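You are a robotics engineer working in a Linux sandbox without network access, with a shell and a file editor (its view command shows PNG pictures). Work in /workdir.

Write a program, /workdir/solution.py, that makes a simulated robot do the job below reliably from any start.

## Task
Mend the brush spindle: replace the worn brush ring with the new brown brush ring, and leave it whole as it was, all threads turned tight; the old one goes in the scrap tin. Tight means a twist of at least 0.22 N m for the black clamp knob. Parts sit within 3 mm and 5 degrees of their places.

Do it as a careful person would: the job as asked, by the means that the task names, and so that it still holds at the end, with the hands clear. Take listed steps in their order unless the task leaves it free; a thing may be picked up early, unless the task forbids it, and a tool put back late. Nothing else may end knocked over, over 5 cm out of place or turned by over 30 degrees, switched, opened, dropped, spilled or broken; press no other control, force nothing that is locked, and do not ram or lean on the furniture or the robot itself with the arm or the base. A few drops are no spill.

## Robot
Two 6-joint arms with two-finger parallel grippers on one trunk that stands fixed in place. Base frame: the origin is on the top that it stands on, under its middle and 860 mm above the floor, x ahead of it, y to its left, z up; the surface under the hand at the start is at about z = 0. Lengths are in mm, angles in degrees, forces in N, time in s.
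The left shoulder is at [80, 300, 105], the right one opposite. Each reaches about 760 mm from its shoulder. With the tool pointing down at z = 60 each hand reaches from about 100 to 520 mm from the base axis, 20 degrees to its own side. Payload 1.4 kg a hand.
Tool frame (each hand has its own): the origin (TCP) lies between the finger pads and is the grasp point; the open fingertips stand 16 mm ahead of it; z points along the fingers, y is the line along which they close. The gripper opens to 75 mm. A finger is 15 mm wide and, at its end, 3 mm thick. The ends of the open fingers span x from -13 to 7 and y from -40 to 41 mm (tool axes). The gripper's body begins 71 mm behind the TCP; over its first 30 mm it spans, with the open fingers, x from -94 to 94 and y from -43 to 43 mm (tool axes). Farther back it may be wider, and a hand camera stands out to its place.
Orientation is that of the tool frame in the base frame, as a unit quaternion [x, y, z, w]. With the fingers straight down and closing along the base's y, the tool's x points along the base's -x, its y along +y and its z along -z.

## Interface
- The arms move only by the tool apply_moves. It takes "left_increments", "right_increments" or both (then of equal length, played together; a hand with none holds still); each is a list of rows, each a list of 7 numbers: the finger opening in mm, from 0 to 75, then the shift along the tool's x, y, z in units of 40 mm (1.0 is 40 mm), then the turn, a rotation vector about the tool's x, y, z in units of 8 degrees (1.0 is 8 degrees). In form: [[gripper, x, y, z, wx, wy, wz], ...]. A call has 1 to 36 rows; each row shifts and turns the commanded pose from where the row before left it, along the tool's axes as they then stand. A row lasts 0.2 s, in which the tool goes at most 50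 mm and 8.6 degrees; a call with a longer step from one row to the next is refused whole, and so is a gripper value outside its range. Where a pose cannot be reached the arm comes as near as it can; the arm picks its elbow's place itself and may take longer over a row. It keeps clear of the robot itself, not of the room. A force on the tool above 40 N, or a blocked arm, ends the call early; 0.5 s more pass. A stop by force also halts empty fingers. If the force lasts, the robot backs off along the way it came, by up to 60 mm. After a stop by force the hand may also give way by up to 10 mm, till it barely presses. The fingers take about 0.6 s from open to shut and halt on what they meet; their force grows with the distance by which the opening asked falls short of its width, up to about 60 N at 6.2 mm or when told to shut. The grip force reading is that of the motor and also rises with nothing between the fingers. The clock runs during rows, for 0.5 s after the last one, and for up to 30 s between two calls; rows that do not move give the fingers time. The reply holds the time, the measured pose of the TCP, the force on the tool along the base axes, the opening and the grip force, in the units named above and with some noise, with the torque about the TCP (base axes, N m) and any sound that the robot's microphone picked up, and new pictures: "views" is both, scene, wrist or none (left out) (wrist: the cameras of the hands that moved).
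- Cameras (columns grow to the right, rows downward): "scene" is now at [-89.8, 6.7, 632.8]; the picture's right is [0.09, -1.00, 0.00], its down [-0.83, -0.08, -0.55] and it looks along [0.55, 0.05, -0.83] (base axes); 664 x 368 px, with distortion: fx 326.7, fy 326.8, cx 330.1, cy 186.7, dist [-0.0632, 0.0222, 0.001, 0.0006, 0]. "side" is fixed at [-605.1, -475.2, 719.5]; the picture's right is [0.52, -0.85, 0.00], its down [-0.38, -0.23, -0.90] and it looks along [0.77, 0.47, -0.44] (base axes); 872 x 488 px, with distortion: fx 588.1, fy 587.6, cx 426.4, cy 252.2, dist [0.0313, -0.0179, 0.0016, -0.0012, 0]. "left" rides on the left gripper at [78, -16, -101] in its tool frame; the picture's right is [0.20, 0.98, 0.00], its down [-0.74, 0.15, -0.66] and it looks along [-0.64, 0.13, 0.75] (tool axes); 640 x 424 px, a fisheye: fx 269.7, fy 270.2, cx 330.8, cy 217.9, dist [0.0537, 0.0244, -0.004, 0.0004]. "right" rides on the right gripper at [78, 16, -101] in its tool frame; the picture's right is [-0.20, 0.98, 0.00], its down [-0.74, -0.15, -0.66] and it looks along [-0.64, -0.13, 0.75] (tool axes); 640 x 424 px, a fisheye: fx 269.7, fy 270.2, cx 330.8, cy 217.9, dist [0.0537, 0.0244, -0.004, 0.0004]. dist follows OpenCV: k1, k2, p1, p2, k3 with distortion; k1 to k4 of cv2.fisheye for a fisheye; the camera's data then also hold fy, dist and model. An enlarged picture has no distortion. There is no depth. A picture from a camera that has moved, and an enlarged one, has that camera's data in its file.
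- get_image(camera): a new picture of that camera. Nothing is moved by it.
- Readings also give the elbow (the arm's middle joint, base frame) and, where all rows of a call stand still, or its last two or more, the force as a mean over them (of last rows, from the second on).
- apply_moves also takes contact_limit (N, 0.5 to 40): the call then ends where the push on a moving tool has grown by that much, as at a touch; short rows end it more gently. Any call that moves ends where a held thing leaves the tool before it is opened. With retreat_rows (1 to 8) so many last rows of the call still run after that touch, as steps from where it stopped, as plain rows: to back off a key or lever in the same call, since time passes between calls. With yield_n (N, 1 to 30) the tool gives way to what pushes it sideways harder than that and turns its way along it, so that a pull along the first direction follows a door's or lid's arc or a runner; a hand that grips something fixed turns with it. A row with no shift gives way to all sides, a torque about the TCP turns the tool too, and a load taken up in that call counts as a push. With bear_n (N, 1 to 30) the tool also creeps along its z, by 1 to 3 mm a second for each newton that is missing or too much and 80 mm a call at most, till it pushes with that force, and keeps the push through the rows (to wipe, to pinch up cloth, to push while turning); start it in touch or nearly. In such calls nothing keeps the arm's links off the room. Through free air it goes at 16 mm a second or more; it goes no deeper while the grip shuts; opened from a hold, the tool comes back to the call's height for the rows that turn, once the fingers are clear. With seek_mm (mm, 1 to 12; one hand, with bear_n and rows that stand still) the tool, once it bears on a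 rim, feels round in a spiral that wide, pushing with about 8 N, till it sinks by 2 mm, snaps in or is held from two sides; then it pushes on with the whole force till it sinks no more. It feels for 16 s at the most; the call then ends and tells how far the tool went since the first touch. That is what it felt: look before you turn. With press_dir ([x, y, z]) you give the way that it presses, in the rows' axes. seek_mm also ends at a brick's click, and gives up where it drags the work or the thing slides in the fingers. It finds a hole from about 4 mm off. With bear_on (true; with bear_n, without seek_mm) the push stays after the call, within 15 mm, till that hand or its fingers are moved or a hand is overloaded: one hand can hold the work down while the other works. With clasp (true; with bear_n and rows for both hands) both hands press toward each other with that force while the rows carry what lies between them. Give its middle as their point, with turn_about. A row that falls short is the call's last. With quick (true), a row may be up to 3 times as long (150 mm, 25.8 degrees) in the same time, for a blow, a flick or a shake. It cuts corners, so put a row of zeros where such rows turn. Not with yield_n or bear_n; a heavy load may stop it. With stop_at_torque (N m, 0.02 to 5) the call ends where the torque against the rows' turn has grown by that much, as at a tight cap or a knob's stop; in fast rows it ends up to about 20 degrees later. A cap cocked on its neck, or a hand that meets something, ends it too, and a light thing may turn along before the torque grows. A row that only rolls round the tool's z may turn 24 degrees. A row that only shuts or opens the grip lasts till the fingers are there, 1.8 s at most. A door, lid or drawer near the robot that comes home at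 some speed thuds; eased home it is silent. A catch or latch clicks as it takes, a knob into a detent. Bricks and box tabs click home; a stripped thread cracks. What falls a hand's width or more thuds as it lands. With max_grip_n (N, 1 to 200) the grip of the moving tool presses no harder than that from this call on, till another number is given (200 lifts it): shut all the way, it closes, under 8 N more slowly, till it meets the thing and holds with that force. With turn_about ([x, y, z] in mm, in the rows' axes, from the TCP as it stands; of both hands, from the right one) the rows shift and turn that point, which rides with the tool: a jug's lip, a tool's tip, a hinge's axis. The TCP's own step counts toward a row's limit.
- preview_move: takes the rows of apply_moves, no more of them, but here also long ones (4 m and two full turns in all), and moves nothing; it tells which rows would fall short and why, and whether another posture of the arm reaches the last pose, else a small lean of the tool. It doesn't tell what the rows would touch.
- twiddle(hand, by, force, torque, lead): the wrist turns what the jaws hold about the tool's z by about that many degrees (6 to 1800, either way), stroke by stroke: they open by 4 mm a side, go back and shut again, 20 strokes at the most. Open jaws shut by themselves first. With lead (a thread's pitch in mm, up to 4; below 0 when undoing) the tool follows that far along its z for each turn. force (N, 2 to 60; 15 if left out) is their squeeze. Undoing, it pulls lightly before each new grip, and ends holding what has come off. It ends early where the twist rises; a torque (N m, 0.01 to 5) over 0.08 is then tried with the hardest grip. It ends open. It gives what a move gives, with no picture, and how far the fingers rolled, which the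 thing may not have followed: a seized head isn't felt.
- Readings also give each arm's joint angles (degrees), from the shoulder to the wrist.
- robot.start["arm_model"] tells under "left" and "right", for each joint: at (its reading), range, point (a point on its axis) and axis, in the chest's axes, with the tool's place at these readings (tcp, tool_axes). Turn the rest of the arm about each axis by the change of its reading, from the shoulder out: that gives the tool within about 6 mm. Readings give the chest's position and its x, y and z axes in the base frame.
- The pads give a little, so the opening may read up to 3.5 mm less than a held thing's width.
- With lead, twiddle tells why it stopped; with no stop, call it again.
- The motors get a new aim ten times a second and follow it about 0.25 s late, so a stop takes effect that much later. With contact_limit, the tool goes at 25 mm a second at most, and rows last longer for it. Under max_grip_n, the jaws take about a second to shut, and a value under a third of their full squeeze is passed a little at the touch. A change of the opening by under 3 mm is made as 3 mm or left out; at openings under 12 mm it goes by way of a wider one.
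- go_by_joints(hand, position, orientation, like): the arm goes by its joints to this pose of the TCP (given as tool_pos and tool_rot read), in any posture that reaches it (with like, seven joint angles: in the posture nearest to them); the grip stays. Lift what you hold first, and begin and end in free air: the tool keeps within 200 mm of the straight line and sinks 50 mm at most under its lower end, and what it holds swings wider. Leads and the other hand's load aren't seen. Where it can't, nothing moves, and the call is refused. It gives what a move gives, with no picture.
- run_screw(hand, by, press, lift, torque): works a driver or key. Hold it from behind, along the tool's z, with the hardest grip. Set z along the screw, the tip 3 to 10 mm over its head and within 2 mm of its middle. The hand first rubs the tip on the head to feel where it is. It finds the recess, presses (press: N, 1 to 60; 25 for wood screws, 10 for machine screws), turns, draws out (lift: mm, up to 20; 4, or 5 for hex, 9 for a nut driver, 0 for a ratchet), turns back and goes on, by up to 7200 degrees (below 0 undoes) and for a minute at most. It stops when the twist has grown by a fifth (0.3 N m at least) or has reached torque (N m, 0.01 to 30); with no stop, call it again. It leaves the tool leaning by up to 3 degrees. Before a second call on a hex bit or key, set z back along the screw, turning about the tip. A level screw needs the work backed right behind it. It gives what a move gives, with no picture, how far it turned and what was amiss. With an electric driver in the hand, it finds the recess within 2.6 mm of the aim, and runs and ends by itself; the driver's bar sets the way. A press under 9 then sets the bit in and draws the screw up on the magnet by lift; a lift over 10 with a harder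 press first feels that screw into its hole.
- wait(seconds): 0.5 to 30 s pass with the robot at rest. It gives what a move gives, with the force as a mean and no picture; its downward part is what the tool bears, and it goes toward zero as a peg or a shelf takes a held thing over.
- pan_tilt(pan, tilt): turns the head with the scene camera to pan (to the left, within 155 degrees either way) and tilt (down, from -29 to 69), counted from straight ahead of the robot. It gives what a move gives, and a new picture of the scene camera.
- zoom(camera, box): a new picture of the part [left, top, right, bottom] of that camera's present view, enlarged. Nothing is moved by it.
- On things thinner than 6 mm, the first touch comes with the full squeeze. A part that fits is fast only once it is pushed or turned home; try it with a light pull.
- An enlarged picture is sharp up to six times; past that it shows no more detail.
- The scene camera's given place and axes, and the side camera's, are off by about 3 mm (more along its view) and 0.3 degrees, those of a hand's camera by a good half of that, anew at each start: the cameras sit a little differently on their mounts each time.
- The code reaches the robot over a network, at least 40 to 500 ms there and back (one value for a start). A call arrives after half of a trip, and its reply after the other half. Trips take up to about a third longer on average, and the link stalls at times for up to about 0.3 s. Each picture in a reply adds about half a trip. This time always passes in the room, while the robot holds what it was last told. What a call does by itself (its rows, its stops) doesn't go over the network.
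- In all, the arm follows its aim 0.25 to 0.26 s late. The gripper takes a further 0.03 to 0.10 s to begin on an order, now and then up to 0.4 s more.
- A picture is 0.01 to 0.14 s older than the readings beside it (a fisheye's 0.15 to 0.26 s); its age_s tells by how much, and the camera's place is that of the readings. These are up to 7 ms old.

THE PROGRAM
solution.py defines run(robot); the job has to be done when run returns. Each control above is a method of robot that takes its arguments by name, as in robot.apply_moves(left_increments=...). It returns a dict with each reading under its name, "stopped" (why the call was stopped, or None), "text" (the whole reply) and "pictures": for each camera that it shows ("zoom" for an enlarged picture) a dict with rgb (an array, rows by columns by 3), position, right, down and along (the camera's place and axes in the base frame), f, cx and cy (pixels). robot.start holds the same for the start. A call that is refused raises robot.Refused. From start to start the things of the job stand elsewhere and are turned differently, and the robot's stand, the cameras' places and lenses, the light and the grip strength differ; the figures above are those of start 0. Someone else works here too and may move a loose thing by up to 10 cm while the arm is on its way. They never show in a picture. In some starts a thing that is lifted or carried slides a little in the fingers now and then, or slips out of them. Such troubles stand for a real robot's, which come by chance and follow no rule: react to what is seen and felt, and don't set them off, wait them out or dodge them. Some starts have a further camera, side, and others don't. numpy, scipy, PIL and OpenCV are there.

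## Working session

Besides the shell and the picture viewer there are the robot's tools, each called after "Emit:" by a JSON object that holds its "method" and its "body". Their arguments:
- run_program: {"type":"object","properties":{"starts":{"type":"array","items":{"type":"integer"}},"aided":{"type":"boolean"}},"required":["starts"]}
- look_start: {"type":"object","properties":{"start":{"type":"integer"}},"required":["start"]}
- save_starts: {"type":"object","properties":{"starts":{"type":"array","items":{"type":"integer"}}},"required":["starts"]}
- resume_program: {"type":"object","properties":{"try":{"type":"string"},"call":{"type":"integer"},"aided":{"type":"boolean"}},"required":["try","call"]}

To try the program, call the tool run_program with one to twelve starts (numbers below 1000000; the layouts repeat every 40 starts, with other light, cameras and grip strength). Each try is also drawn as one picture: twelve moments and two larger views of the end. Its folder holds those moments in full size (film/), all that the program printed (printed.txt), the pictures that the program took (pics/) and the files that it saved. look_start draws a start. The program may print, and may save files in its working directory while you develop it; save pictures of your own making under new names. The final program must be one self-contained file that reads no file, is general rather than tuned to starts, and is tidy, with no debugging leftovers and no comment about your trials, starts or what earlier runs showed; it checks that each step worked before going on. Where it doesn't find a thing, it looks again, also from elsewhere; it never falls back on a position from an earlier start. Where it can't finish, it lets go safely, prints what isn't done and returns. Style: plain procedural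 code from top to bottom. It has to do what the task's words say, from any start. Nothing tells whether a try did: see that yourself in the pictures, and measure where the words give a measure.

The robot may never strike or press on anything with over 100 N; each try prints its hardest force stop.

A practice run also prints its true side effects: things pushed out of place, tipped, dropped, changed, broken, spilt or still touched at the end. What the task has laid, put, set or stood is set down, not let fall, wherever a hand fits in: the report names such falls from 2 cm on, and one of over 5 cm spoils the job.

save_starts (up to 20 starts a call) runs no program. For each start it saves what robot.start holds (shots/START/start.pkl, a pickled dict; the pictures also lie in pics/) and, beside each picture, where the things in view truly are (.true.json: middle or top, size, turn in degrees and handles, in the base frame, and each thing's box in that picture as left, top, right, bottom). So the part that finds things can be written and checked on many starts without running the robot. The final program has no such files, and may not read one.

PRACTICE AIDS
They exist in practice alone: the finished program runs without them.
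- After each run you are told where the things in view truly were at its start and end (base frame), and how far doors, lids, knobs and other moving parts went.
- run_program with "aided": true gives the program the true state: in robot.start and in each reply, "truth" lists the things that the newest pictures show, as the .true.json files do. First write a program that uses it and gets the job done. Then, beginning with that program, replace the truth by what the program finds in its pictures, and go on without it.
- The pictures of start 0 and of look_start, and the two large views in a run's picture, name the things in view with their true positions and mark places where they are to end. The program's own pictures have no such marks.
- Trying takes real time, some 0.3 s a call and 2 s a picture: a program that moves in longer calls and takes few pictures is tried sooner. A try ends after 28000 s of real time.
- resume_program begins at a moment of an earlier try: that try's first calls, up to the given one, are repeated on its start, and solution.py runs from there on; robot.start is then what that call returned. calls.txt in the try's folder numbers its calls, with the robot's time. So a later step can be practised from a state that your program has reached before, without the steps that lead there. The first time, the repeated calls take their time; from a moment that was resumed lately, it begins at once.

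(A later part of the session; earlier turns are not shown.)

```bash
cd /workdir; cat >> dev/e6.py <<'EOF'
def new_arm(start, hand):
    return {}
EOF
dev/build.sh dev/harness.py dev/e6.py; cat dev/harness.py; cat src/d_bench.py
```

```text
# ---- development harness
import builtins, pickle, time, traceback, os
np.set_printoptions(precision=2, suppress=True, linewidth=220)
_T0 = time.time()
_log = open('log.txt', 'w')
_T = {'clock': 0, 'n': 0, 'truth': {}}
def print(*a):
    builtins.print('[%d %.0fs]' % (_T['n'], _T['clock']), *[round(float(x), 2) if isinstance(x, (float, np.floating)) else x for x in a], file=_log); _log.flush()
def strip(o):
    if isinstance(o, dict): return {k: strip(v) for k, v in o.items() if not isinstance(k, tuple)}
    if isinstance(o, list): return [strip(v) for v in o]
    if isinstance(o, tuple): return tuple(strip(v) for v in o)
    return o
def save(name, o): pickle.dump(strip(o), open(name + '.pkl', 'wb'))
class Spy:
    def __init__(s, r): s.r = r; s.start = r.start; s.Refused = r.Refused; s.f = open('trace.txt', 'w')
    def __getattr__(s, name):
        def call(**kw):
            _T['n'] += 1
            t0 = time.time(); r = getattr(s.r, name)(**kw); wall = time.time() - t0; _T['wall'] = _T.get('wall', {}); _T['wall'][name] = _T['wall'].get(name, 0) + wall
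            _T['clock'] = r.get('clock', _T['clock'])
            for t in r.get('truth') or []:
                if 'centre' in t: _T['truth'][t['name'], t['centre'][2] if 'spacer' in t['name'] else 0] = (t['centre'], t.get('yaw'), t.get('tilt'), _T['n'])
            h = kw.get('hand') or ('left' if 'left_increments' in kw else 'right')
            if h + '_tool_pos' in r:
                extra = [l for l in r['text'].split('\n') if not l.startswith(('left_', 'right_', 'chest', 'clock', 'head', 'left joints', 'right joints'))]
                builtins.print(_T['n'], name, h, {k: (v if 'incre' not in k else len(v)) for k, v in kw.items()}, 't', r['clock'], 'wall %.1f' % wall, r[h + '_tool_pos'], 'F', r[h + '_contact_force'], 'M', r[h + '_moment'], 'w', r[h + '_gripper_width'], r[h + '_grip_force'], 'q', r[h + '_joint angles'], extra, file=s.f); s.f.flush()
            _T['last'] = r
            return r
        return call
def truth(robot, cam, *names):
    r = robot.get_image(camera=cam)
    for t in r.get('truth') or []:
        if any(n in t['name'] for n in names): print('   TRUTH', t['name'], t.get('centre'), 'yaw', t.get('yaw'), 'tilt', t.get('tilt'))
    return r
_main = globals().get('run')
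def run(robot):
    try: (globals().get('experiment') or _main)(Spy(robot))
    except Exception: print(traceback.format_exc()); raise
    finally: print('wall', {k: round(v) for k, v in _T['wall'].items()}, 'cpu', time.process_time(), 'rss', __import__('resource').getrusage(0).ru_maxrss // 1000)
def load(path): return pickle.load(open('/workdir/runs/' + path + '.pkl', 'rb'))
def sidepic(robot, name, centre, half=60, cam='side'):
    c = robot.start0[cam] if hasattr(robot, 'start0') and False else robot.get_image(camera=cam)['pictures'][cam]
    loc = (np.array(centre) - c['position']) @ picture_axes(c); u = lens_pixels({k: c[k] for k in ('f', 'cx', 'cy')}, loc); r = half * c['f'] / loc[2]
    z = robot.zoom(camera=cam, box=[int(u[0] - 1.7 * r), int(u[1] - r), int(u[0] + 1.7 * r), int(u[1] + r)])
    cv2.imwrite(name + '.png', z['pictures']['zoom']['rgb'][..., ::-1])
    for t in z.get('truth') or []:
        if 'centre' in t and any(k in t['name'] for k in ('clamp', 'stand')): print('   TRUTH', name, t['name'], t['centre'], t.get('yaw'), t.get('tilt'))
def STAGE(name, arms, bench, parts):
    print('=== STAGE', name, 'real', round(time.time() - _T0))
    save('state_%04d' % _T['n'], (arms, bench, parts))
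_K = {'n': 0}
def KEEP(view):
    _K['n'] += 1
    if view['lens'].get('model') != 'fisheye' or _K['n'] > 0:
        v = {k: x for k, x in view.items() if not isinstance(k, tuple) and k not in ('rgb', 'marks', 'pixels', 'rays')}
        v['jpg'] = cv2.imencode('.jpg', view['rgb'], [cv2.IMWRITE_JPEG_QUALITY, 97])[1]
        v['truth'] = [(t['name'], t['centre'], t.get('yaw'), t.get('tilt')) for t in _T['last'].get('truth') or [] if 'centre' in t and any(k in t['name'] for k in ('ring', 'clamp', 'stand', 'spacer', 'tin'))]
        _K.setdefault('f', open('views.pkl', 'wb')) if 'f' not in _K else 0
        pickle.dump((_T['n'], v), _K['f']); _K['f'].flush()
def _keeping(f):
    def g(*a, **k):
        v = f(*a, **k); KEEP(v); return v
    return g
snapshot, close_up = _keeping(snapshot), _keeping(close_up)


# ---------------------------------------------------------------- the parts

FIRST_SEAT, SHANK, TIP, HIGH = 24.0, 143.0, 159.0, 178.0
SURE = 0.3


def new_part(name, shapes, width, hold, tilt, hand):
    """The fingertips grip a part `hold` above its foot. The lower it sits, the more the hand must
    tilt to keep its body off the spindle's tip."""
    part = {"name": name, "shapes": shapes, "width": width, "hold": hold, "tilt": tilt, "hand": hand, "place": None,
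            "height": max(top for _, _, top, _ in shapes[0]), "radius": max(np.max(radius) for radius, *_ in shapes[0])}
    part["in_hand"] = plain_grip(part, tilt)
    return part


def plain_grip(part, tilt):
    """Foot point and axis, in the tool's axes, of a part that is newly gripped with the hand at this tilt."""
    rot, lean = hand_axes(0, tilt), np.radians(tilt)
    return np.array([8.5 * np.sin(lean), 0, -part["hold"] - 15.5 * np.cos(lean) - 6 * np.sin(lean)]) @ rot, UP @ rot


def grip_tilt(part):
    """The tilt of the hand when the part is upright in it."""
    axis = part["in_hand"][1]
    return np.degrees(np.arctan2(-axis[0], -axis[2]))


def askew(part):
    """Whether the part lies in the fingers in a way that won't do for the spindle."""
    return abs(grip_tilt(part) - part["tilt"]) > 6 or np.linalg.norm(part["in_hand"][0] - plain_grip(part, part["tilt"])[0]) > 8


def hand_for(arm, part, point, swing=0.0):
    """The pose of the hand that has the part upright with its foot at this point."""
    foot_point, axis = part["in_hand"]
    rot = hand_axes(azimuth_to(arm, point) + swing, part["tilt"])
    rot = righting(rot @ axis) @ rot
    return point - rot @ foot_point, rot


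def load_point(arm):
    pos, rot = hand_pose(arm)
    return pos + rot @ arm["load"]["in_hand"][0]


def among(parts, part):
    return any(other is part for other in parts)


def book(bench, part, group, place=None):
    """Note that the part is in the "stack" on the spindle, or "loose" on the bench, or (None) neither."""
    for name in ("stack", "loose"):
        bench[name] = [other for other in bench[name] if other is not part] + [part] * (name == group)
    if place is not None:
        part["place"] = place


def free_seat(bench):
    """The place of the next part on the spindle."""
    return bench["stand"] + (FIRST_SEAT + sum(part["height"] for part in bench["stack"])) * UP


def stack_shape(parts):
    shape, seat = list(SPINDLE), FIRST_SEAT
    for part in parts:
        outer = [(np.mean(radius), foot, top, edges if np.isscalar(radius) else "") for radius, foot, top, edges in part["shapes"][0]]
        shape, seat = shape + raised(outer, seat), seat + part["height"]
    return shape


def right_colour(view, part, place):
    """Tell the rings apart by their rims; the other parts differ in shape."""
    near_side = np.array([heading(angle) for angle in range(-70, 71, 2)]) @ facing(UP, view["pos"] - place).T
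    rim, neck = (sample(view["rgb"], project(view, place + radius * near_side + height * UP)).mean(0) + 3
                 for radius, height in ((30, 15), (11, 31)))
    pale, redness = rim[1] > 0.65 * neck[1], rim[0] / rim[1]
    DEBUG("    colour", rim, neck, part["name"]) if "ring" in part["name"] else 0
    tests = {"felt ring": pale, "brown ring": not pale and redness > 1.27, "black ring": not pale and redness < 1.32}
    return tests.get(part["name"], True)


# ---------------------------------------------------------------- finding things

# Reach from the arm's foot, swing towards the robot's middle, height, tilt, extra yaw and roll.
SURVEY = [(260, 5, 215, 25, 0, 0), (210, 30, 220, 22, 10, 25), (230, 60, 220, 22, -10, -25), (340, 68, 225, 25, -20, 10),
          (370, 42, 225, 28, 15, -45), (340, 15, 220, 28, 25, 45), (280, 40, 240, 42, 0, 0), (300, 25, 215, 20, -15, -15)]
LOOKOUTS = [(220, 30, 220, 20, 0, 0), (220, 62, 220, 20, 0, 0), (220, 0, 220, 20, 0, 0), (350, 55, 225, 25, 0, 0), (350, 20, 225, 25, 0, 0)]
REST = (240, 0, 215, 25, 0, 0)


def polar_pose(arm, reach, swing, height, tilt, yaw, roll):
    inward = -np.sign(arm["foot"][1])
    return arm["foot"] + reach * heading(inward * swing) + height * UP, hand_axes(inward * (swing + yaw), tilt, inward * roll)


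def look_pose(arm, target, back, height, tilt, swing=0.0):
    """A pose `back` mm short of the target, as seen from the arm's foot but swung round the target."""
    azimuth = azimuth_to(arm, target) + swing
    return (target - back * heading(azimuth)) * FLAT + height * UP, hand_axes(azimuth, tilt)


def look_from(robot, arm, pose):
    move(robot, arm, pose)
    return snapshot(robot, arm)


def search(robot, arm, name, shapes, centre, heights, accept=lambda view, place: True):
    """Look over the bench for a thing, from one place after another; gives its foot point."""
    poses = [look_pose(arm, centre, 60, 220, 24)] + [polar_pose(arm, *entry) for entry in LOOKOUTS]
    for pose in poses:
        whole = look_from(robot, arm, pose)
        for guess in likely_places([whole], shapes[::len(shapes) // 20 + 1], centre, 400, heights, 3.0)[:4]:
            sight = (guess - whole["pos"]) / (guess - whole["pos"])[2]
            fits = [inspect(robot, arm, shapes, guess + (height - guess[2]) * sight, depth=4.5) for height in heights]
            place, support, view = max(fits, key=lambda fit: fit[1])
            if support > SURE and accept(view, place):
                return place
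    raise RuntimeError(f"the {name} isn't to be found")


def find_fixture(robot, arm, name, shapes, place, depth):
    """Look down on a thing that stands on the bench, past the load, and search for it if it has been moved."""
    for _ in range(3):
        aside = 60 * heading(azimuth_to(arm, place) + 90 * np.sign(arm["foot"][1])) * (arm["load"] is not None)
        look_from(robot, arm, look_pose(arm, place + aside, 45, 225, 24))
        seen, support, _ = inspect(robot, arm, shapes, place, depth=depth)
        if support > SURE:
            return seen * FLAT
        place = search(robot, arm, name, shapes, place, [0.0]) * FLAT
    raise RuntimeError(f"the {name} isn't seen clearly")


def find_stand(robot, arm, bench, maybe=None):
    """Find the stand with its stack, on top of which one more part may lie."""
    stacks = [bench["stack"] + [maybe], bench["stack"]] if maybe else [bench["stack"]]
    bench["stand"] = find_fixture(robot, arm, "spindle", [stack_shape(stack) for stack in stacks], bench["stand"], 0.01)


def find_tin(robot, arm, bench):
    if bench["tin"] is None:
        bench["tin"] = search(robot, arm, "scrap tin", TINS, (bench["stand"] + polar_pose(arm, *REST)[0]) / 2, [0.0]) * FLAT
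    bench["tin"] = find_fixture(robot, arm, "scrap tin", TINS, bench["tin"], 3.0)
    return bench["tin"]


def survey(robot, arm, bench):
    """Calibrate the arm, find the stand, and set the arm's frame square to it."""
    for entry in SURVEY:
        arm["views"].append(look_from(robot, arm, polar_pose(arm, *entry)))
    for slack in (0.12, 0.02):
        calibrate(arm, slack)
    q, pos, rot = read_pose(robot.start, arm["hand"])
    rebase(arm, true_pose(arm, q, pos, rot, np.zeros(6))[0], pos)
    shape = stack_shape(bench["stack"])
    for guess in likely_places(arm["views"], [shape], np.array([280.0, 0, 0]), 300, [-6.0, 0.0, 6.0], 4.0)[:3]:
        arm["views"].append(look_from(robot, arm, look_pose(arm, guess, 80, 215, 28)))
        stand, support, _ = inspect(robot, arm, [shape], guess, depth=6.0)
        if support > SURE / 2:
            break
    else:
        stand = search(robot, arm, "spindle stand", [shape], guess, [-6.0, 0.0, 6.0])
    close = []
    for back, height, tilt, swing in ((75, 190, 22, -30), (85, 120, 25, -15), (90, 100, 22, 20), (70, 160, 18, 35), (60, 205, 28, 0)):
        arm["views"].append(look_from(robot, arm, look_pose(arm, stand, back, height, tilt, swing)))
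        close.append(close_up(robot, arm, shape, stand, 8))
    calibrate(arm, 0.008)
    for whole, view in zip(arm["views"][-len(close):], close):
        view["play"] = whole["play"]
        place_view(arm, view)
    leans = [(stand + 100 * (UP - axis), axis) for axis in unit(UP + shift_grid(np.eye(3)[:2], (0.015, 0.015), 0.015))]
    _, _, stand, axis = best_fit(close, [shape], leans, shift_grid(np.eye(3), (6, 6, 6), 1.5), 1.5)
    for _ in range(2):
        stand, axis, support = refine(close, shape, stand, free((3, 3, 3), (1, 1, 0)), axis)
    DEBUG("survey", arm["hand"], stand, axis * 57.3, support, "offs", arm["offset"], arm["flex"], arm["mount"], len(arm["map"]["places"]))
    if support < SURE:
        raise RuntimeError("the spindle isn't seen clearly")
    if bench["stand"] is None or np.linalg.norm(stand - bench["stand"]) > 25:
        bench["stand"] = stand * FLAT
    rebase(arm, stand, bench["stand"], axis)
    arm["views"] = []


# ---------------------------------------------------------------- room on the bench

# Balls (x, y, z, radius) that stand for the fingers, the gripper's body and the camera, in the tool's axes.
HAND_BALLS = np.array([(0, y, 8, 7) for y in (-30, 0, 30)] + [(-12, y, -30, 18) for y in (-36, 0, 36)]
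                      + [(x, y, -75, 22) for x in (-5, -40, -75) for y in (-40, 0, 40)]
                      + [(x, y, z, 12) for x, z in ((78, -92), (93, -108)) for y in (-30, 0, 30)], float)
SWINGS = (0, -15, 15, -30, 30, -45, 45)
CELL = 2.5


def obstacles(bench, but, place=None):
    """What stands about, as upright cylinders (x, y, radius, top), but for this part and what holds it at this place."""
    girth = max([20] + [part["radius"] for part in bench["stack"]]) + 3
    found = [(0, 0, 70, 700), (60, 300, 55, 120), (60, -300, 55, 120)]
    found += [(*bench[name][:2], radius, top) for name, radius, top, near in (("stand", girth, 170, 10), ("stand", 85, 12, 60), ("tin", 80, 28, 50))
              if place is None or np.linalg.norm((place - bench[name]) * FLAT) > near]
    found += [(*part["place"][:2], part["radius"] + 3, part["place"][2] + part["height"]) for part in bench["loose"] if part is not but]
    return np.array(found, float)


def hand_gaps(pose, things):
    """For each thing, the gap between it and the hand in this pose."""
    balls = pose[0] + HAND_BALLS[:, :3] @ pose[1].T
    beside = np.linalg.norm(balls[:, None, :2] - things[:, :2], axis=2) - things[:, 2]
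    return (np.maximum(beside, balls[:, None, 2] - things[:, 3]) - HAND_BALLS[:, 3:]).min(0)


def best_swing(robot, arm, bench, part, place, gap=2.0):
    """From which side the hand has room to hold the part at this place, or None."""
    things = obstacles(bench, part, place)
    room = {swing: min(hand_gaps(hand_for(arm, part, place, swing), things).min(), 10) for swing in SWINGS}
    for swing in sorted(SWINGS, key=lambda swing: 0.1 * abs(swing) - room[swing]):
        way = [hand_for(arm, part, point, swing) for point in (place * FLAT + HIGH * UP, place - 8 * UP)]
        if room[swing] > gap and clear_way(robot, arm, way):
            return swing
    return None


def keep_room(robot, arm, bench, part, place):
    """Keep the room free that the hand will need to hold the part at this place."""
    bench["kept"][part["name"]] = hand_for(arm, part, place, best_swing(robot, arm, bench, part, place) or 0)


def unevenness(view, points, radius):
    """For each point of a grid on the bench, the strongest edge that the picture shows within radius of it."""
    pixels = project(view, points)
    seen = in_picture(view, pixels) & ~behind_hand(view, points.reshape(-1, 3), 4).reshape(points.shape[:2])
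    image = cv2.GaussianBlur(np.log(sample(view["rgb"], pixels) + np.float32(20)), (0, 0), 0.8)
    edges = np.hypot(*np.gradient(image, axis=(0, 1))).max(2)
    disc = cv2.getStructuringElement(cv2.MORPH_ELLIPSE, (2 * int(radius / CELL) + 1,) * 2)
    return cv2.dilate(np.float32(np.where(seen, edges, 1)), disc)


def free_spots(robot, arm, bench, part, views, need):
    """Flat, empty places near the stand at which the part can be set down and gripped again, the best first.

    The greater the need, from 0 to 1, the more it will put up with.
    """
    part = {**part, "in_hand": plain_grip(part, part["tilt"])}
    points = np.stack(np.meshgrid(np.arange(100, 490, CELL), np.arange(-340, 300, CELL), [2.0], indexing="ij"), -1)[:, :, 0]
    rough = np.min([unevenness(view, points, max(part["radius"] + 8, part["width"] / 2 + 18)) for view in views], axis=0)
    rough, points, things = rough[::3, ::3].ravel(), points[::3, ::3].reshape(-1, 3), obstacles(bench, part)
    reach, distance = (np.linalg.norm(points - centre, axis=1) for centre in (arm["foot"], bench["stand"]))
    gap = (np.linalg.norm(points[:, None, :2] - things[:, :2], axis=2) - things[:, 2]).min(1) - part["radius"]
    allowed = (rough < 0.08 + 0.12 * need) & (gap > 10 - 5 * need) & (distance < 320)
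    allowed &= (np.abs(reach - 355) < 125 + 50 * need) & (np.abs(points[:, 0] - 290) < 140 + 25 * need)
    there = np.column_stack([points[:, :2], np.tile([part["radius"] + 3, part["height"] + 4], (len(points), 1))])
    for name, pose in bench["kept"].items():
        allowed &= (hand_gaps(pose, there) > 10) | (name == part["name"])
    across = np.abs(points[:, 1] - arm["foot"][1])
    cost = 1000 * np.maximum(rough, 0.06) + 0.03 * (np.abs(reach - 320) + np.maximum(across, 190)) + 0.05 * np.minimum(gap, 40)
    spots, refused = [], []
    for index in sorted(np.flatnonzero(allowed), key=cost.__getitem__):
        spot = points[index]
        if len(spots) < 3 and all(np.linalg.norm(spot - other) > apart for others, apart in ((spots, 50), (refused, 15)) for other in others):
            (refused if best_swing(robot, arm, bench, part, spot, gap=7) is None else spots).append(spot)
            DEBUG("    spot", spot, rough[index], "refused before", len(refused)) if spots and spots[-1] is spot else 0
    return spots


def find_spots(robot, arm, bench, part):
    """Look over the bench from one place after another until there is room for the part."""
    views = [look_from(robot, arm, polar_pose(arm, *LOOKOUTS[0]))]
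    for entry, need in zip(LOOKOUTS[1:], (0, 0.2, 0.5, 1)):
        views.append(look_from(robot, arm, polar_pose(arm, *entry)))
        spots = free_spots(robot, arm, bench, part, views, need)
        if spots:
            return spots
    raise RuntimeError(f"there is no room for the {part['name']}")
```

```bash
cd /workdir; cat src/c_move.py src/f_knob.py
```

```text
# ---------------------------------------------------------------- moving and looking

def hand_pose(arm):
    """True pose of the tool at the last reading."""
    q, pos, rot = read_pose(arm["reply"], arm["hand"])
    view = {"q": q, "play": arm["play"], "read_pos": pos + rot @ arm["eye"], "read_rot": rot @ arm["eye_rot"]}
    place_view(arm, view)
    return view["tool_pos"], view["tool_rot"]


def reading_for(arm, pos, rot):
    """The pose that the arm reads when its tool truly has this one. Where the wrist can't bend so far, the hand leans out."""
    q, _ = solve_joints(arm, pos, rot)
    if wrist_excess(arm, q) > 0:
        rot = turn(wrist_excess(arm, q) * heading(azimuth_to(arm, pos) - 90)) @ rot
        q, _ = solve_joints(arm, pos, rot)
    _, _, read_pos, read_rot = chain(arm, q)
    _, _, true_pos, true_rot = true_chain(arm, q, arm["play"])
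    return read_pos + pos - true_pos, rot @ true_rot.T @ read_rot


def clear_way(robot, arm, poses):
    """Whether the arm gets through these true poses without meeting its limits or the robot itself."""
    if any(solve_joints(arm, *pose)[1] > 1 for pose in poses):
        return False
    (pos, rot), rows = arm["aim"], []
    for next_pos, next_rot in [reading_for(arm, *pose) for pose in poses]:
        rows.append([arm["grip"], *(rot.T @ (next_pos - pos) / 40), *(rot.T @ turn_between(rot, next_rot) / 8)])
        pos, rot = next_pos, next_rot
    return "short by" not in robot.preview_move(**{arm["hand"] + "_increments": np.array(rows).tolist()})["text"]


def play_rows(robot, arm, aims, step=30.0, still=1, **options):
    """Lead the commanded pose through these poses, in rows of at most `step` mm. A number among them is a new opening."""
    (pos, rot), rows = arm["aim"], []
    for aim in aims:
        if np.isscalar(aim):
            rows += [[aim, 0, 0, 0, 0, 0, 0]] * (0 if aim == arm["grip"] else 2)
            arm["grip"] = aim
            continue
        next_pos, next_rot = aim
        spin = rot.T @ turn_between(rot, next_rot)
        count = int(np.ceil(max(np.linalg.norm(next_pos - pos) / step, np.linalg.norm(spin) / 8.4, 1e-6)))
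        for _ in range(count):
            rows.append([arm["grip"], *(rot.T @ (next_pos - pos) / count / 40), *(spin / count / 8)])
            rot = rot @ turn(spin / count)
        pos = next_pos
    rows = np.array(rows + [[arm["grip"], 0, 0, 0, 0, 0, 0]] * still, float).tolist()
    arm["aim"] = pos, rot
    for first in range(0, len(rows), 36):
        arm["reply"] = robot.apply_moves(**{arm["hand"] + "_increments": rows[first:first + 36]}, **options)
        if arm["reply"]["stopped"]:
            DEBUG("  STOPPED", arm["reply"]["stopped"])
            arm["aim"] = read_pose(arm["reply"], arm["hand"])[1:]
            return False
    return True


def move(robot, arm, *poses, bound=False, **options):
    """Go through these true poses of the tool; gives the distance by which it misses the last one.

    A free hand starts from where it is read, which makes up for friction and sag. A hand that is
    bound by a contact starts from where it was sent, so that no force builds up.
    """
    if not bound:
        arm["aim"] = read_pose(arm["reply"], arm["hand"])[1:]
    play_rows(robot, arm, [pose if np.isscalar(pose) else reading_for(arm, *pose) for pose in poses], **options)
    return np.linalg.norm(poses[-1][0] - hand_pose(arm)[0])


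def nudge(robot, arm, shift, **options):
    pos, rot = arm["aim"]
    return play_rows(robot, arm, [(pos + shift, rot)], still=0, **options)


def steer(robot, arm, *poses, within=0.8):
    """Creep up to the last pose by way of the others; tells whether nothing held the hand back."""
    for number, pose in enumerate(poses + 2 * poses[-1:], 1):
        miss = move(robot, arm, pose, step=1.5 if number > 1 else 3, still=0)
        if miss > 7 or (number >= len(poses) and miss < within):
            break
    DEBUG("    steer", number, pose[0] - hand_pose(arm)[0])
    return miss < 3


def set_grip(robot, arm, width):
    play_rows(robot, arm, [width])


def snapshot(robot, arm):
    """A new picture of the hand camera; it also tells the present play of the joints."""
    view = new_view(arm, robot.get_image(camera=arm["hand"])["pictures"][arm["hand"]])
    if arm["map"] is None:
        add_features(view)
    else:
        fix_on_map(arm, view)
    return view


def close_up(robot, arm, shape, foot_point, margin):
    """An enlarged picture of the place of this shape, or the whole picture where that is out of view."""
    pos, rot = hand_pose(arm)
    whole = {"lens": arm["lens"], "pos": pos + rot @ arm["eye"], "rot": rot @ arm["eye_rot"]}
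    ways = np.array([heading(azimuth) for azimuth in range(0, 360, 30)])
    rims = [(np.max(radius) + margin) * ways + height * UP for radius, foot, top, _ in shape for height in (foot, top)]
    pixels = project(whole, foot_point + np.vstack(rims))
    low, high = np.clip([pixels.min(0), pixels.max(0)], 0, arm["size"]).astype(int).tolist()
    if min(high[0] - low[0], high[1] - low[1]) < 20:
        return snapshot(robot, arm)
    return new_view(arm, robot.zoom(camera=arm["hand"], box=low + high)["pictures"]["zoom"])


def inspect(robot, arm, shapes, guess, reach=9.0, depth=3.0):
    """Fit an upright thing near the guess in a close-up: its foot point, how well it fits, and the picture."""
    view = close_up(robot, arm, shapes[0], guess, reach)
    place, _, support = close_fit(view, shapes, [(guess, UP)], shift_grid(np.eye(3), (reach, reach, depth), 1.5), free((2, 2, depth / 2)), 4)
    DEBUG("    inspect", guess, "->", place, "support", support)
    return place, support, view


# ---------------------------------------------------------------- the knob

PITCH, STROKE = 1.25, 56.0
TWIST = 0.33


def sweep(arm, knob, start, end, pitch=0.0):
    """Poses that take the hand round the knob from one swing to the other, following this pitch."""
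    swings = np.linspace(start, end, 2 + int(abs(end - start) / 8.01))[1:]
    return [hand_for(arm, knob, knob["place"] + pitch * (swing - start) / 360 * UP, swing) for swing in swings]


def choose_tilt(arm, bench, knob):
    """Tilt the hand just so far that the wrist can follow whole strokes at the spindle's tip."""
    for tilt in range(knob["tilt"], 25):
        knob["tilt"], knob["in_hand"] = tilt, plain_grip(knob, tilt)
        ends = [hand_for(arm, knob, bench["stand"] + (TIP + 2) * UP, swing) for swing in (-STROKE, STROKE)]
        if all(wrist_excess(arm, solve_joints(arm, *pose)[0]) <= 0 for pose in ends):
            break
    DEBUG("knob tilt", knob["tilt"])


def swing_of(arm, place):
    across = hand_pose(arm)[1][:, 1]
    return np.degrees(np.arctan2(-across[0], across[1])) - azimuth_to(arm, place)


def turn_knob(robot, arm, knob, end, **options):
    """Turn the gripped knob to this swing; tells whether it went all the way."""
    start = swing_of(arm, knob["place"])
    move(robot, arm, 0, *sweep(arm, knob, start, end, PITCH), bound=True, still=0, **options)
    turned = swing_of(arm, knob["place"]) - start
    knob["place"] = knob["place"] + PITCH * turned / 360 * UP
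    DEBUG("    stroke", turned, knob["place"][2], "off", load_point(arm) - knob["place"], "w", opening(arm), "F", arm["reply"][arm["hand"] + "_contact_force"], "M", arm["reply"][arm["hand"] + "_moment"][2])
    return not arm["reply"]["stopped"]


def regrip(robot, arm, knob, swing):
    """Open, go back round the knob to this swing, and grip it again."""
    way = sweep(arm, knob, swing_of(arm, knob["place"]), swing)
    play_rows(robot, arm, [knob["width"] + 12, *[reading_for(arm, *pose) for pose in way], 0], still=0)
    return holding(arm)


def comes_off(robot, arm):
    """Pull lightly; tells whether the load follows."""
    before = load_point(arm)[2]
    nudge(robot, arm, 6 * UP)
    followed = load_point(arm)[2] - before > 3
    DEBUG("    pull", load_point(arm)[2] - before)
    if not followed:
        nudge(robot, arm, -6 * UP)
    return followed


def grasp_knob(robot, arm, bench, knob):
    """Find the knob on the spindle anew and grip it from the middle of the stroke."""
    for _ in range(3):
        find_stand(robot, arm, bench)
        knob["place"] = bench["stand"] + knob["place"][2] * UP
        if grasp(robot, arm, knob, knob["place"], 0):
            knob["place"], knob["in_hand"] = bench["stand"] + knob["place"][2] * UP, plain_grip(knob, knob["tilt"])
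            return True
        rise(robot, arm)
    book(bench, knob, None)
    return False


def leave_knob(robot, arm):
    let_go(robot, arm)
    rise(robot, arm)


def unscrew(robot, arm, bench, knob):
    """Turn the knob off the spindle and lift it high; tells whether it is in the hand."""
    if not among(bench["stack"], knob):
        return pick_up(robot, arm, bench, knob)
    for _ in range(8):
        if not grasp_knob(robot, arm, bench, knob):
            return False
        for stroke in range(6):
            if stroke and not regrip(robot, arm, knob, -STROKE):
                break
            went = turn_knob(robot, arm, knob, STROKE)
            if holding(arm) and knob["place"][2] > TIP - 5.5 and comes_off(robot, arm):
                book(bench, knob, None)
                rise(robot, arm)
                return holding(arm)
            if not went:
                break
        leave_knob(robot, arm)
    raise RuntimeError("the clamp knob doesn't come off")


def start_thread(robot, arm, bench):
    """Set the held knob on the spindle's tip and turn it until the thread has it; tells whether that worked."""
    knob = arm["load"]
    for number, probe in enumerate(PROBES):
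        if number % 3 == 0:
            find_stand(robot, arm, bench)
        aim = hover(robot, arm, bench, STROKE, 0.7 * np.array(probe))
        if aim is None:
            return False
        height, behind = touch_down(robot, arm, TIP - 8, 3)
        knob["place"] = aim + (height - behind) * UP
        turn_knob(robot, arm, knob, -STROKE, stop_at_torque=TWIST / 2)
        nudge(robot, arm, behind * UP)
        if holding(arm) and not comes_off(robot, arm):
            book(bench, knob, "stack", load_point(arm))
            return True
        rise(robot, arm)
        if not holding(arm):
            return False
    return False


def run_down(robot, arm, bench, knob):
    """Turn the knob down its thread until the twist stops two strokes in a row; tells whether it is seated then."""
    stops = 0
    for _ in range(10):
        if not grasp_knob(robot, arm, bench, knob):
            return False
        for stroke in range(6):
            if stroke and not regrip(robot, arm, knob, STROKE):
                break
            stops = 0 if turn_knob(robot, arm, knob, -STROKE, stop_at_torque=TWIST) else stops + 1
            if stops:
                break
        leave_knob(robot, arm)
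        if stops == 2:
            return knob["place"][2] + knob["height"] < free_seat(bench)[2] + 2.5
    return False


def screw_on(robot, arm, bench, knob):
    for _ in range(TRIES):
        if unscrew(robot, arm, bench, knob) and not askew(knob) and start_thread(robot, arm, bench):
            leave_knob(robot, arm)
            if run_down(robot, arm, bench, knob):
                return
        end_try(robot, arm, bench, knob)
    raise RuntimeError("the clamp knob can't be screwed tight")
```

Emit:
{"method": "resume_program", "body": {"try": "017_start33", "call": 506, "aided": true}}

```text
start 33: the program ran to its end; ended at 999 s after 277 calls; force stops 0; side effects: none; picture: runs/019_start33/film.png
truly, at the start (base frame, mm): polisher spindle stand middle [245.0, 125.0, 80.0], turned -90.0 degrees; brown brush ring middle [281.0, -162.0, 20.0], turned -96.0 degrees; red spacer middle [245.0, 125.0, 61.0], turned -90.0 degrees; black brush ring middle [245.0, 125.0, 82.0], turned -90.0 degrees; red spacer middle [245.0, 125.0, 104.0], turned -90.0 degrees; felt buffing ring middle [245.0, 125.0, 125.0], turned -90.0 degrees; steel clamp washer middle [245.0, 125.0, 145.0], turned -90.0 degrees; black clamp knob middle [245.0, 125.0, 160.0], turned -90.0 degrees; worn brush ring middle [245.0, 125.0, 40.0], turned -90.0 degrees; scrap top [290.0, 275.0, 4.0], turned -90.0 degrees; scrap tin middle [290.0, 275.0, 14.0], turned -90.0 degrees; peg jaw middle [512.0, -204.0, 9.0], turned to -0.0 degrees (shut 0.0, open 17.0); sprung peg middle [521.0, -201.0, 9.0], turned 93.0 degrees; laundry liquid bottle middle [570.0, 230.0, 104.0], turned -90.0 degrees; distilled water bottle middle [580.0, 340.0, 99.0], turned -100.0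 degrees; brush tray middle [281.0, -114.0, 7.0], turned -96.0 degrees
truly, at the end (base frame, mm): polisher spindle stand middle [245.0, 125.0, 80.0], turned -90.0 degrees; brown brush ring middle [245.0, 125.0, 40.0], turned -61.0 degrees; red spacer middle [245.0, 125.0, 61.0], turned -16.0 degrees; black brush ring middle [245.0, 125.0, 83.0], turned -88.0 degrees; red spacer middle [317.0, -101.0, 10.0], turned -162.0 degrees; felt buffing ring middle [243.0, -69.0, 20.0], turned -104.0 degrees; steel clamp washer middle [409.0, 282.0, 5.0], turned -46.0 degrees; black clamp knob middle [364.0, 168.0, 10.0], turned -87.0 degrees; worn brush ring middle [294.0, 279.0, 20.0], turned -45.0 degrees; scrap top [290.0, 275.0, 4.0], turned -90.0 degrees; scrap tin middle [290.0, 275.0, 14.0], turned -90.0 degrees; kitchen scale tare button middle [184.0, 385.0, 19.0], slid to -0.0 (shut 0.0, open 2.0); kitchen scale middle [270.0, 440.0, 9.0], turned -90.0 degrees; lid middle [570.0, 230.0, 201.0], turned -90.0 degrees; lid middle [580.0, 340.0, 191.0], turned -100.0 degrees; brush tray middle [281.0, -114.0, 7.0], turned -96.0 degrees
truly, parts that move: peg jaw turns from 0 (shut) to 17 (open) degrees: -0 at the start, -0 to -0 on the way, -0 at the end; kitchen scale tare button slides from 0 (shut) to 2 (open) mm: -0 at the start, -0 to -0 on the way, -0 at the end; peg jaw turns from 0 (shut) to 17 (open) degrees: -0 at the start, -0 to -0 on the way, -0 at the end; peg jaw turns from 0 (shut) to 17 (open) degrees: -0 at the start, -0 to -0 on the way, -0 at the end; peg jaw turns from 0 (shut) to 17 (open) degrees: -0 at the start, -0 to -0 on the way, -0 at the end; peg jaw turns from 0 (shut) to 17 (open) degrees: -0 at the start, -0 to -0 on the way, -0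 at the end; peg jaw turns from 0 (shut) to 17 (open) degrees: -0 at the start, -0 to -0 on the way, -0 at the end
```

```bash
cd /workdir; ls runs/019_start33; cut -c1-200 runs/019_start33/log.txt | grep -v "^\[.*\]     \(steer\|colour\)" | head -150
```

```text
calls.txt
film
film.png
log.txt
pics
printed.txt
solution.py
trace.txt
views.pkl
[0 0s] TEST reduced tilt + moved stand
[1 0s]   grasp lower spacer [ 384.8  -136.08    4.47] -30
[5 708s]     inspect [ 384.8  -136.08    4.47] -> [ 385.72 -135.82    4.5 ] support 0.71
[17 723s]     spot [ 340.  -152.5    2. ] 0.04 refused before 0
[18 723s]     spot [ 295. -130.    2.] 0.05 refused before 0
[19 723s]     spot [ 385.  -182.5    2. ] 0.04 refused before 0
[20 723s]   set down lower spacer [ 340.  -152.5    2. ] 0
[23 728s]     load [-0.84 -0.11 -1.47] lean [ 0.26 -0.02 -0.  ] support 0.84 w 24.6
[29 735s]     touch [ 342.56 -151.79    4.28] behind 6.69 F [-0.4, -0.3, 4.5]
[34 739s]     inspect [ 342.56 -151.79    2.  ] -> [ 342.35 -153.      4.03] support 0.73
[36 742s]   grasp lower spacer [ 342.35 -153.      4.03] 0
[40 749s]     inspect [ 342.35 -153.      4.03] -> [ 341.21 -153.06    4.83] support 0.7
[48 761s]     inspect [298.82  66.15   0.  ] -> [299.16  67.16  -0.  ] support 0.02
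[50 763s]     likely [244.82 126.15   0.  ] 0.57
[50 763s]     likely [334.82  33.15   0.  ] 0.41
[50 763s]     likely [334.82 132.15   0.  ] 0.35
[51 763s]     inspect [244.82 126.15   0.  ] -> [243.94 126.24   1.  ] support 0.6
[54 766s]     inspect [243.94 126.24   0.  ] -> [243.43 126.44   0.  ] support 0.57
[58 769s]     load [-2.64 -0.12  0.79] lean [-0.14  0.01  0.  ] support 0.8 w 24.6
[59 769s]     hover [ 0.11 -0.58  0.  ] 0.61
[71 780s]     touch [245.12 126.37 141.31] behind 1.31 F [0.9, 0.7, 0.3]
[77 788s]     touch [245.77 126.94  54.74] behind 4.42 F [-0.7, -1.8, 4.2]
[82 792s]     inspect [243.99 126.26  55.  ] -> [243.43 125.37  55.53] support 0.56
[83 794s] TEST stand moved after it was seen
[84 794s]   grasp black ring [347.02  42.78  -0.52] 0
[88 803s]     inspect [347.02  42.78  -0.52] -> [347.23  42.99   0.14] support 0.73
[98 815s]     inspect [243.99 126.26   0.  ] -> [244.17 126.89   0.  ] support 0.6
[102 817s]     load [-0.95 -0.15  0.64] lean [ 0.29 -0.01  0.  ] support 0.71 w 30.6
[103 817s]     hover [-0.01  3.15  0.  ] 0.02
[115 829s]     touch [313.51  71.39 141.29] behind 0.3 F [0.3, 1.1, -0.1]
[122 837s]     touch [313.91  72.14  60.93] behind 1.82 F [-0.3, 0.1, -0.2]
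[123 843s]     drawn 3.52 F [0.0, -0.5, -1.9]
[127 844s]     load [-0.05  0.05 -0.1 ] lean [ 0.04 -0.06  0.  ] support 0.71 w 30.6
[128 844s]     hover [0.   2.59 0.  ] 0.02
[139 854s]     touch [313.09  71.59 140.17] behind -0.7 F [1.3, 1.4, 0.3]
[146 862s]     touch [313.86  73.23  60.84] behind 1.78 F [-0.6, -1.3, -0.6]
[147 868s]     drawn 3.82 F [1.3, 2.5, 0.8]
[151 869s]     load [ 0.05 -0.05  0.1 ] lean [ 0.01  0.07 -0.  ] support 0.7 w 30.6
[152 869s]     hover [0.   2.96 0.  ] 0.02
[165 881s]     touch [313.38  68.77 140.08] behind -0.68 F [0.1, -0.5, 0.3]
[172 889s]     touch [313.95  69.16  60.71] behind 1.14 F [-0.1, 0.2, 1.6]
[173 895s]     drawn 4.71 F [-0.1, -1.1, -0.6]
[176 896s]     inspect [314.17  71.89   0.  ] -> [314.43  73.76   0.  ] support 0.02
[178 898s]     likely [245.17 125.89   0.  ] 0.49
[178 898s]     likely [443.17 161.89   0.  ] 0.35
[178 898s]     likely [ 92.17 221.89   0.  ] 0.31
[179 898s]     inspect [245.17 125.89   0.  ] -> [244.   126.76   0.22] support 0.59
[182 901s]     inspect [244.   126.76   0.  ] -> [244.13 126.59   0.  ] support 0.62
[186 904s]     load [-0.08  0.07 -0.13] lean [ 0.08 -0.13  0.  ] support 0.74 w 30.6
[187 904s]     hover [-0.08  0.06  0.  ] 0.56
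[199 915s]     touch [245.56 127.9  150.29] behind 8.53 F [1.0, 0.9, 3.8]
[200 918s]     drawn 1.16 F [-0.2, -1.3, -1.5]
[204 919s]     load [-0.02  0.03 -0.03] lean [ 0.02 -0.   -0.  ] support 0.76 w 30.6
[205 919s]     hover [-0.   0.1  0. ] 0.57
[215 928s]     touch [242.31 128.95 159.42] behind 9.07 F [0.5, 1.8, 4.2]
[216 931s]     drawn 2.84 F [1.4, 3.1, 1.0]
[220 932s]     load [0.2  0.01 0.07] lean [ 0.06 -0.23 -0.  ] support 0.76 w 30.6
[221 932s]     hover [-0.04  0.05  0.  ] 0.59
[231 942s]     touch [243.82 126.65 141.72] behind 0.81 F [-0.6, 2.3, -0.3]
[237 949s]     touch [244.93 126.99  67.35] behind 5.65 F [-0.4, 0.0, 3.4]
[242 952s]     inspect [243.89 126.58  67.  ] -> [243.66 126.29  67.1 ] support 0.63
[243 955s] TEST result ['brown ring', 'lower spacer', 'black ring']
[243 955s] TEST give up
[244 955s]   grasp upper spacer [349.59 -98.01   4.12] 0
[248 964s]     inspect [349.59 -98.01   4.12] -> [350.03 -97.68   4.21] support 0.75
[253 975s] Stopped: test. Not done: worn ring in the scrap tin; brown ring and the other parts on the spindle; clamp knob tight.
[258 978s]     spot [ 317.5 -100.     2. ] 0.06 refused before 1
[259 978s]     spot [ 347.5 -160.     2. ] 0.01 refused before 1
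[260 978s]     spot [ 287.5 -145.     2. ] 0.02 refused before 1
[261 978s]   set down upper spacer [ 317.5 -100.     2. ] -45
[264 984s]     load [-0.74 -0.09 -0.02] lean [ 0.04 -0.22  0.  ] support 0.82 w 24.8
[270 990s]     touch [319.52 -98.36   3.99] behind 5.53 F [-1.0, -0.4, 4.6]
[275 994s]     inspect [319.52 -98.36   2.  ] -> [319.48 -98.21   3.97] support 0.74
[277 999s] wall {'preview_move': 9, 'apply_moves': 549, 'get_image': 24, 'zoom': 40} cpu 16.41 rss 179
```

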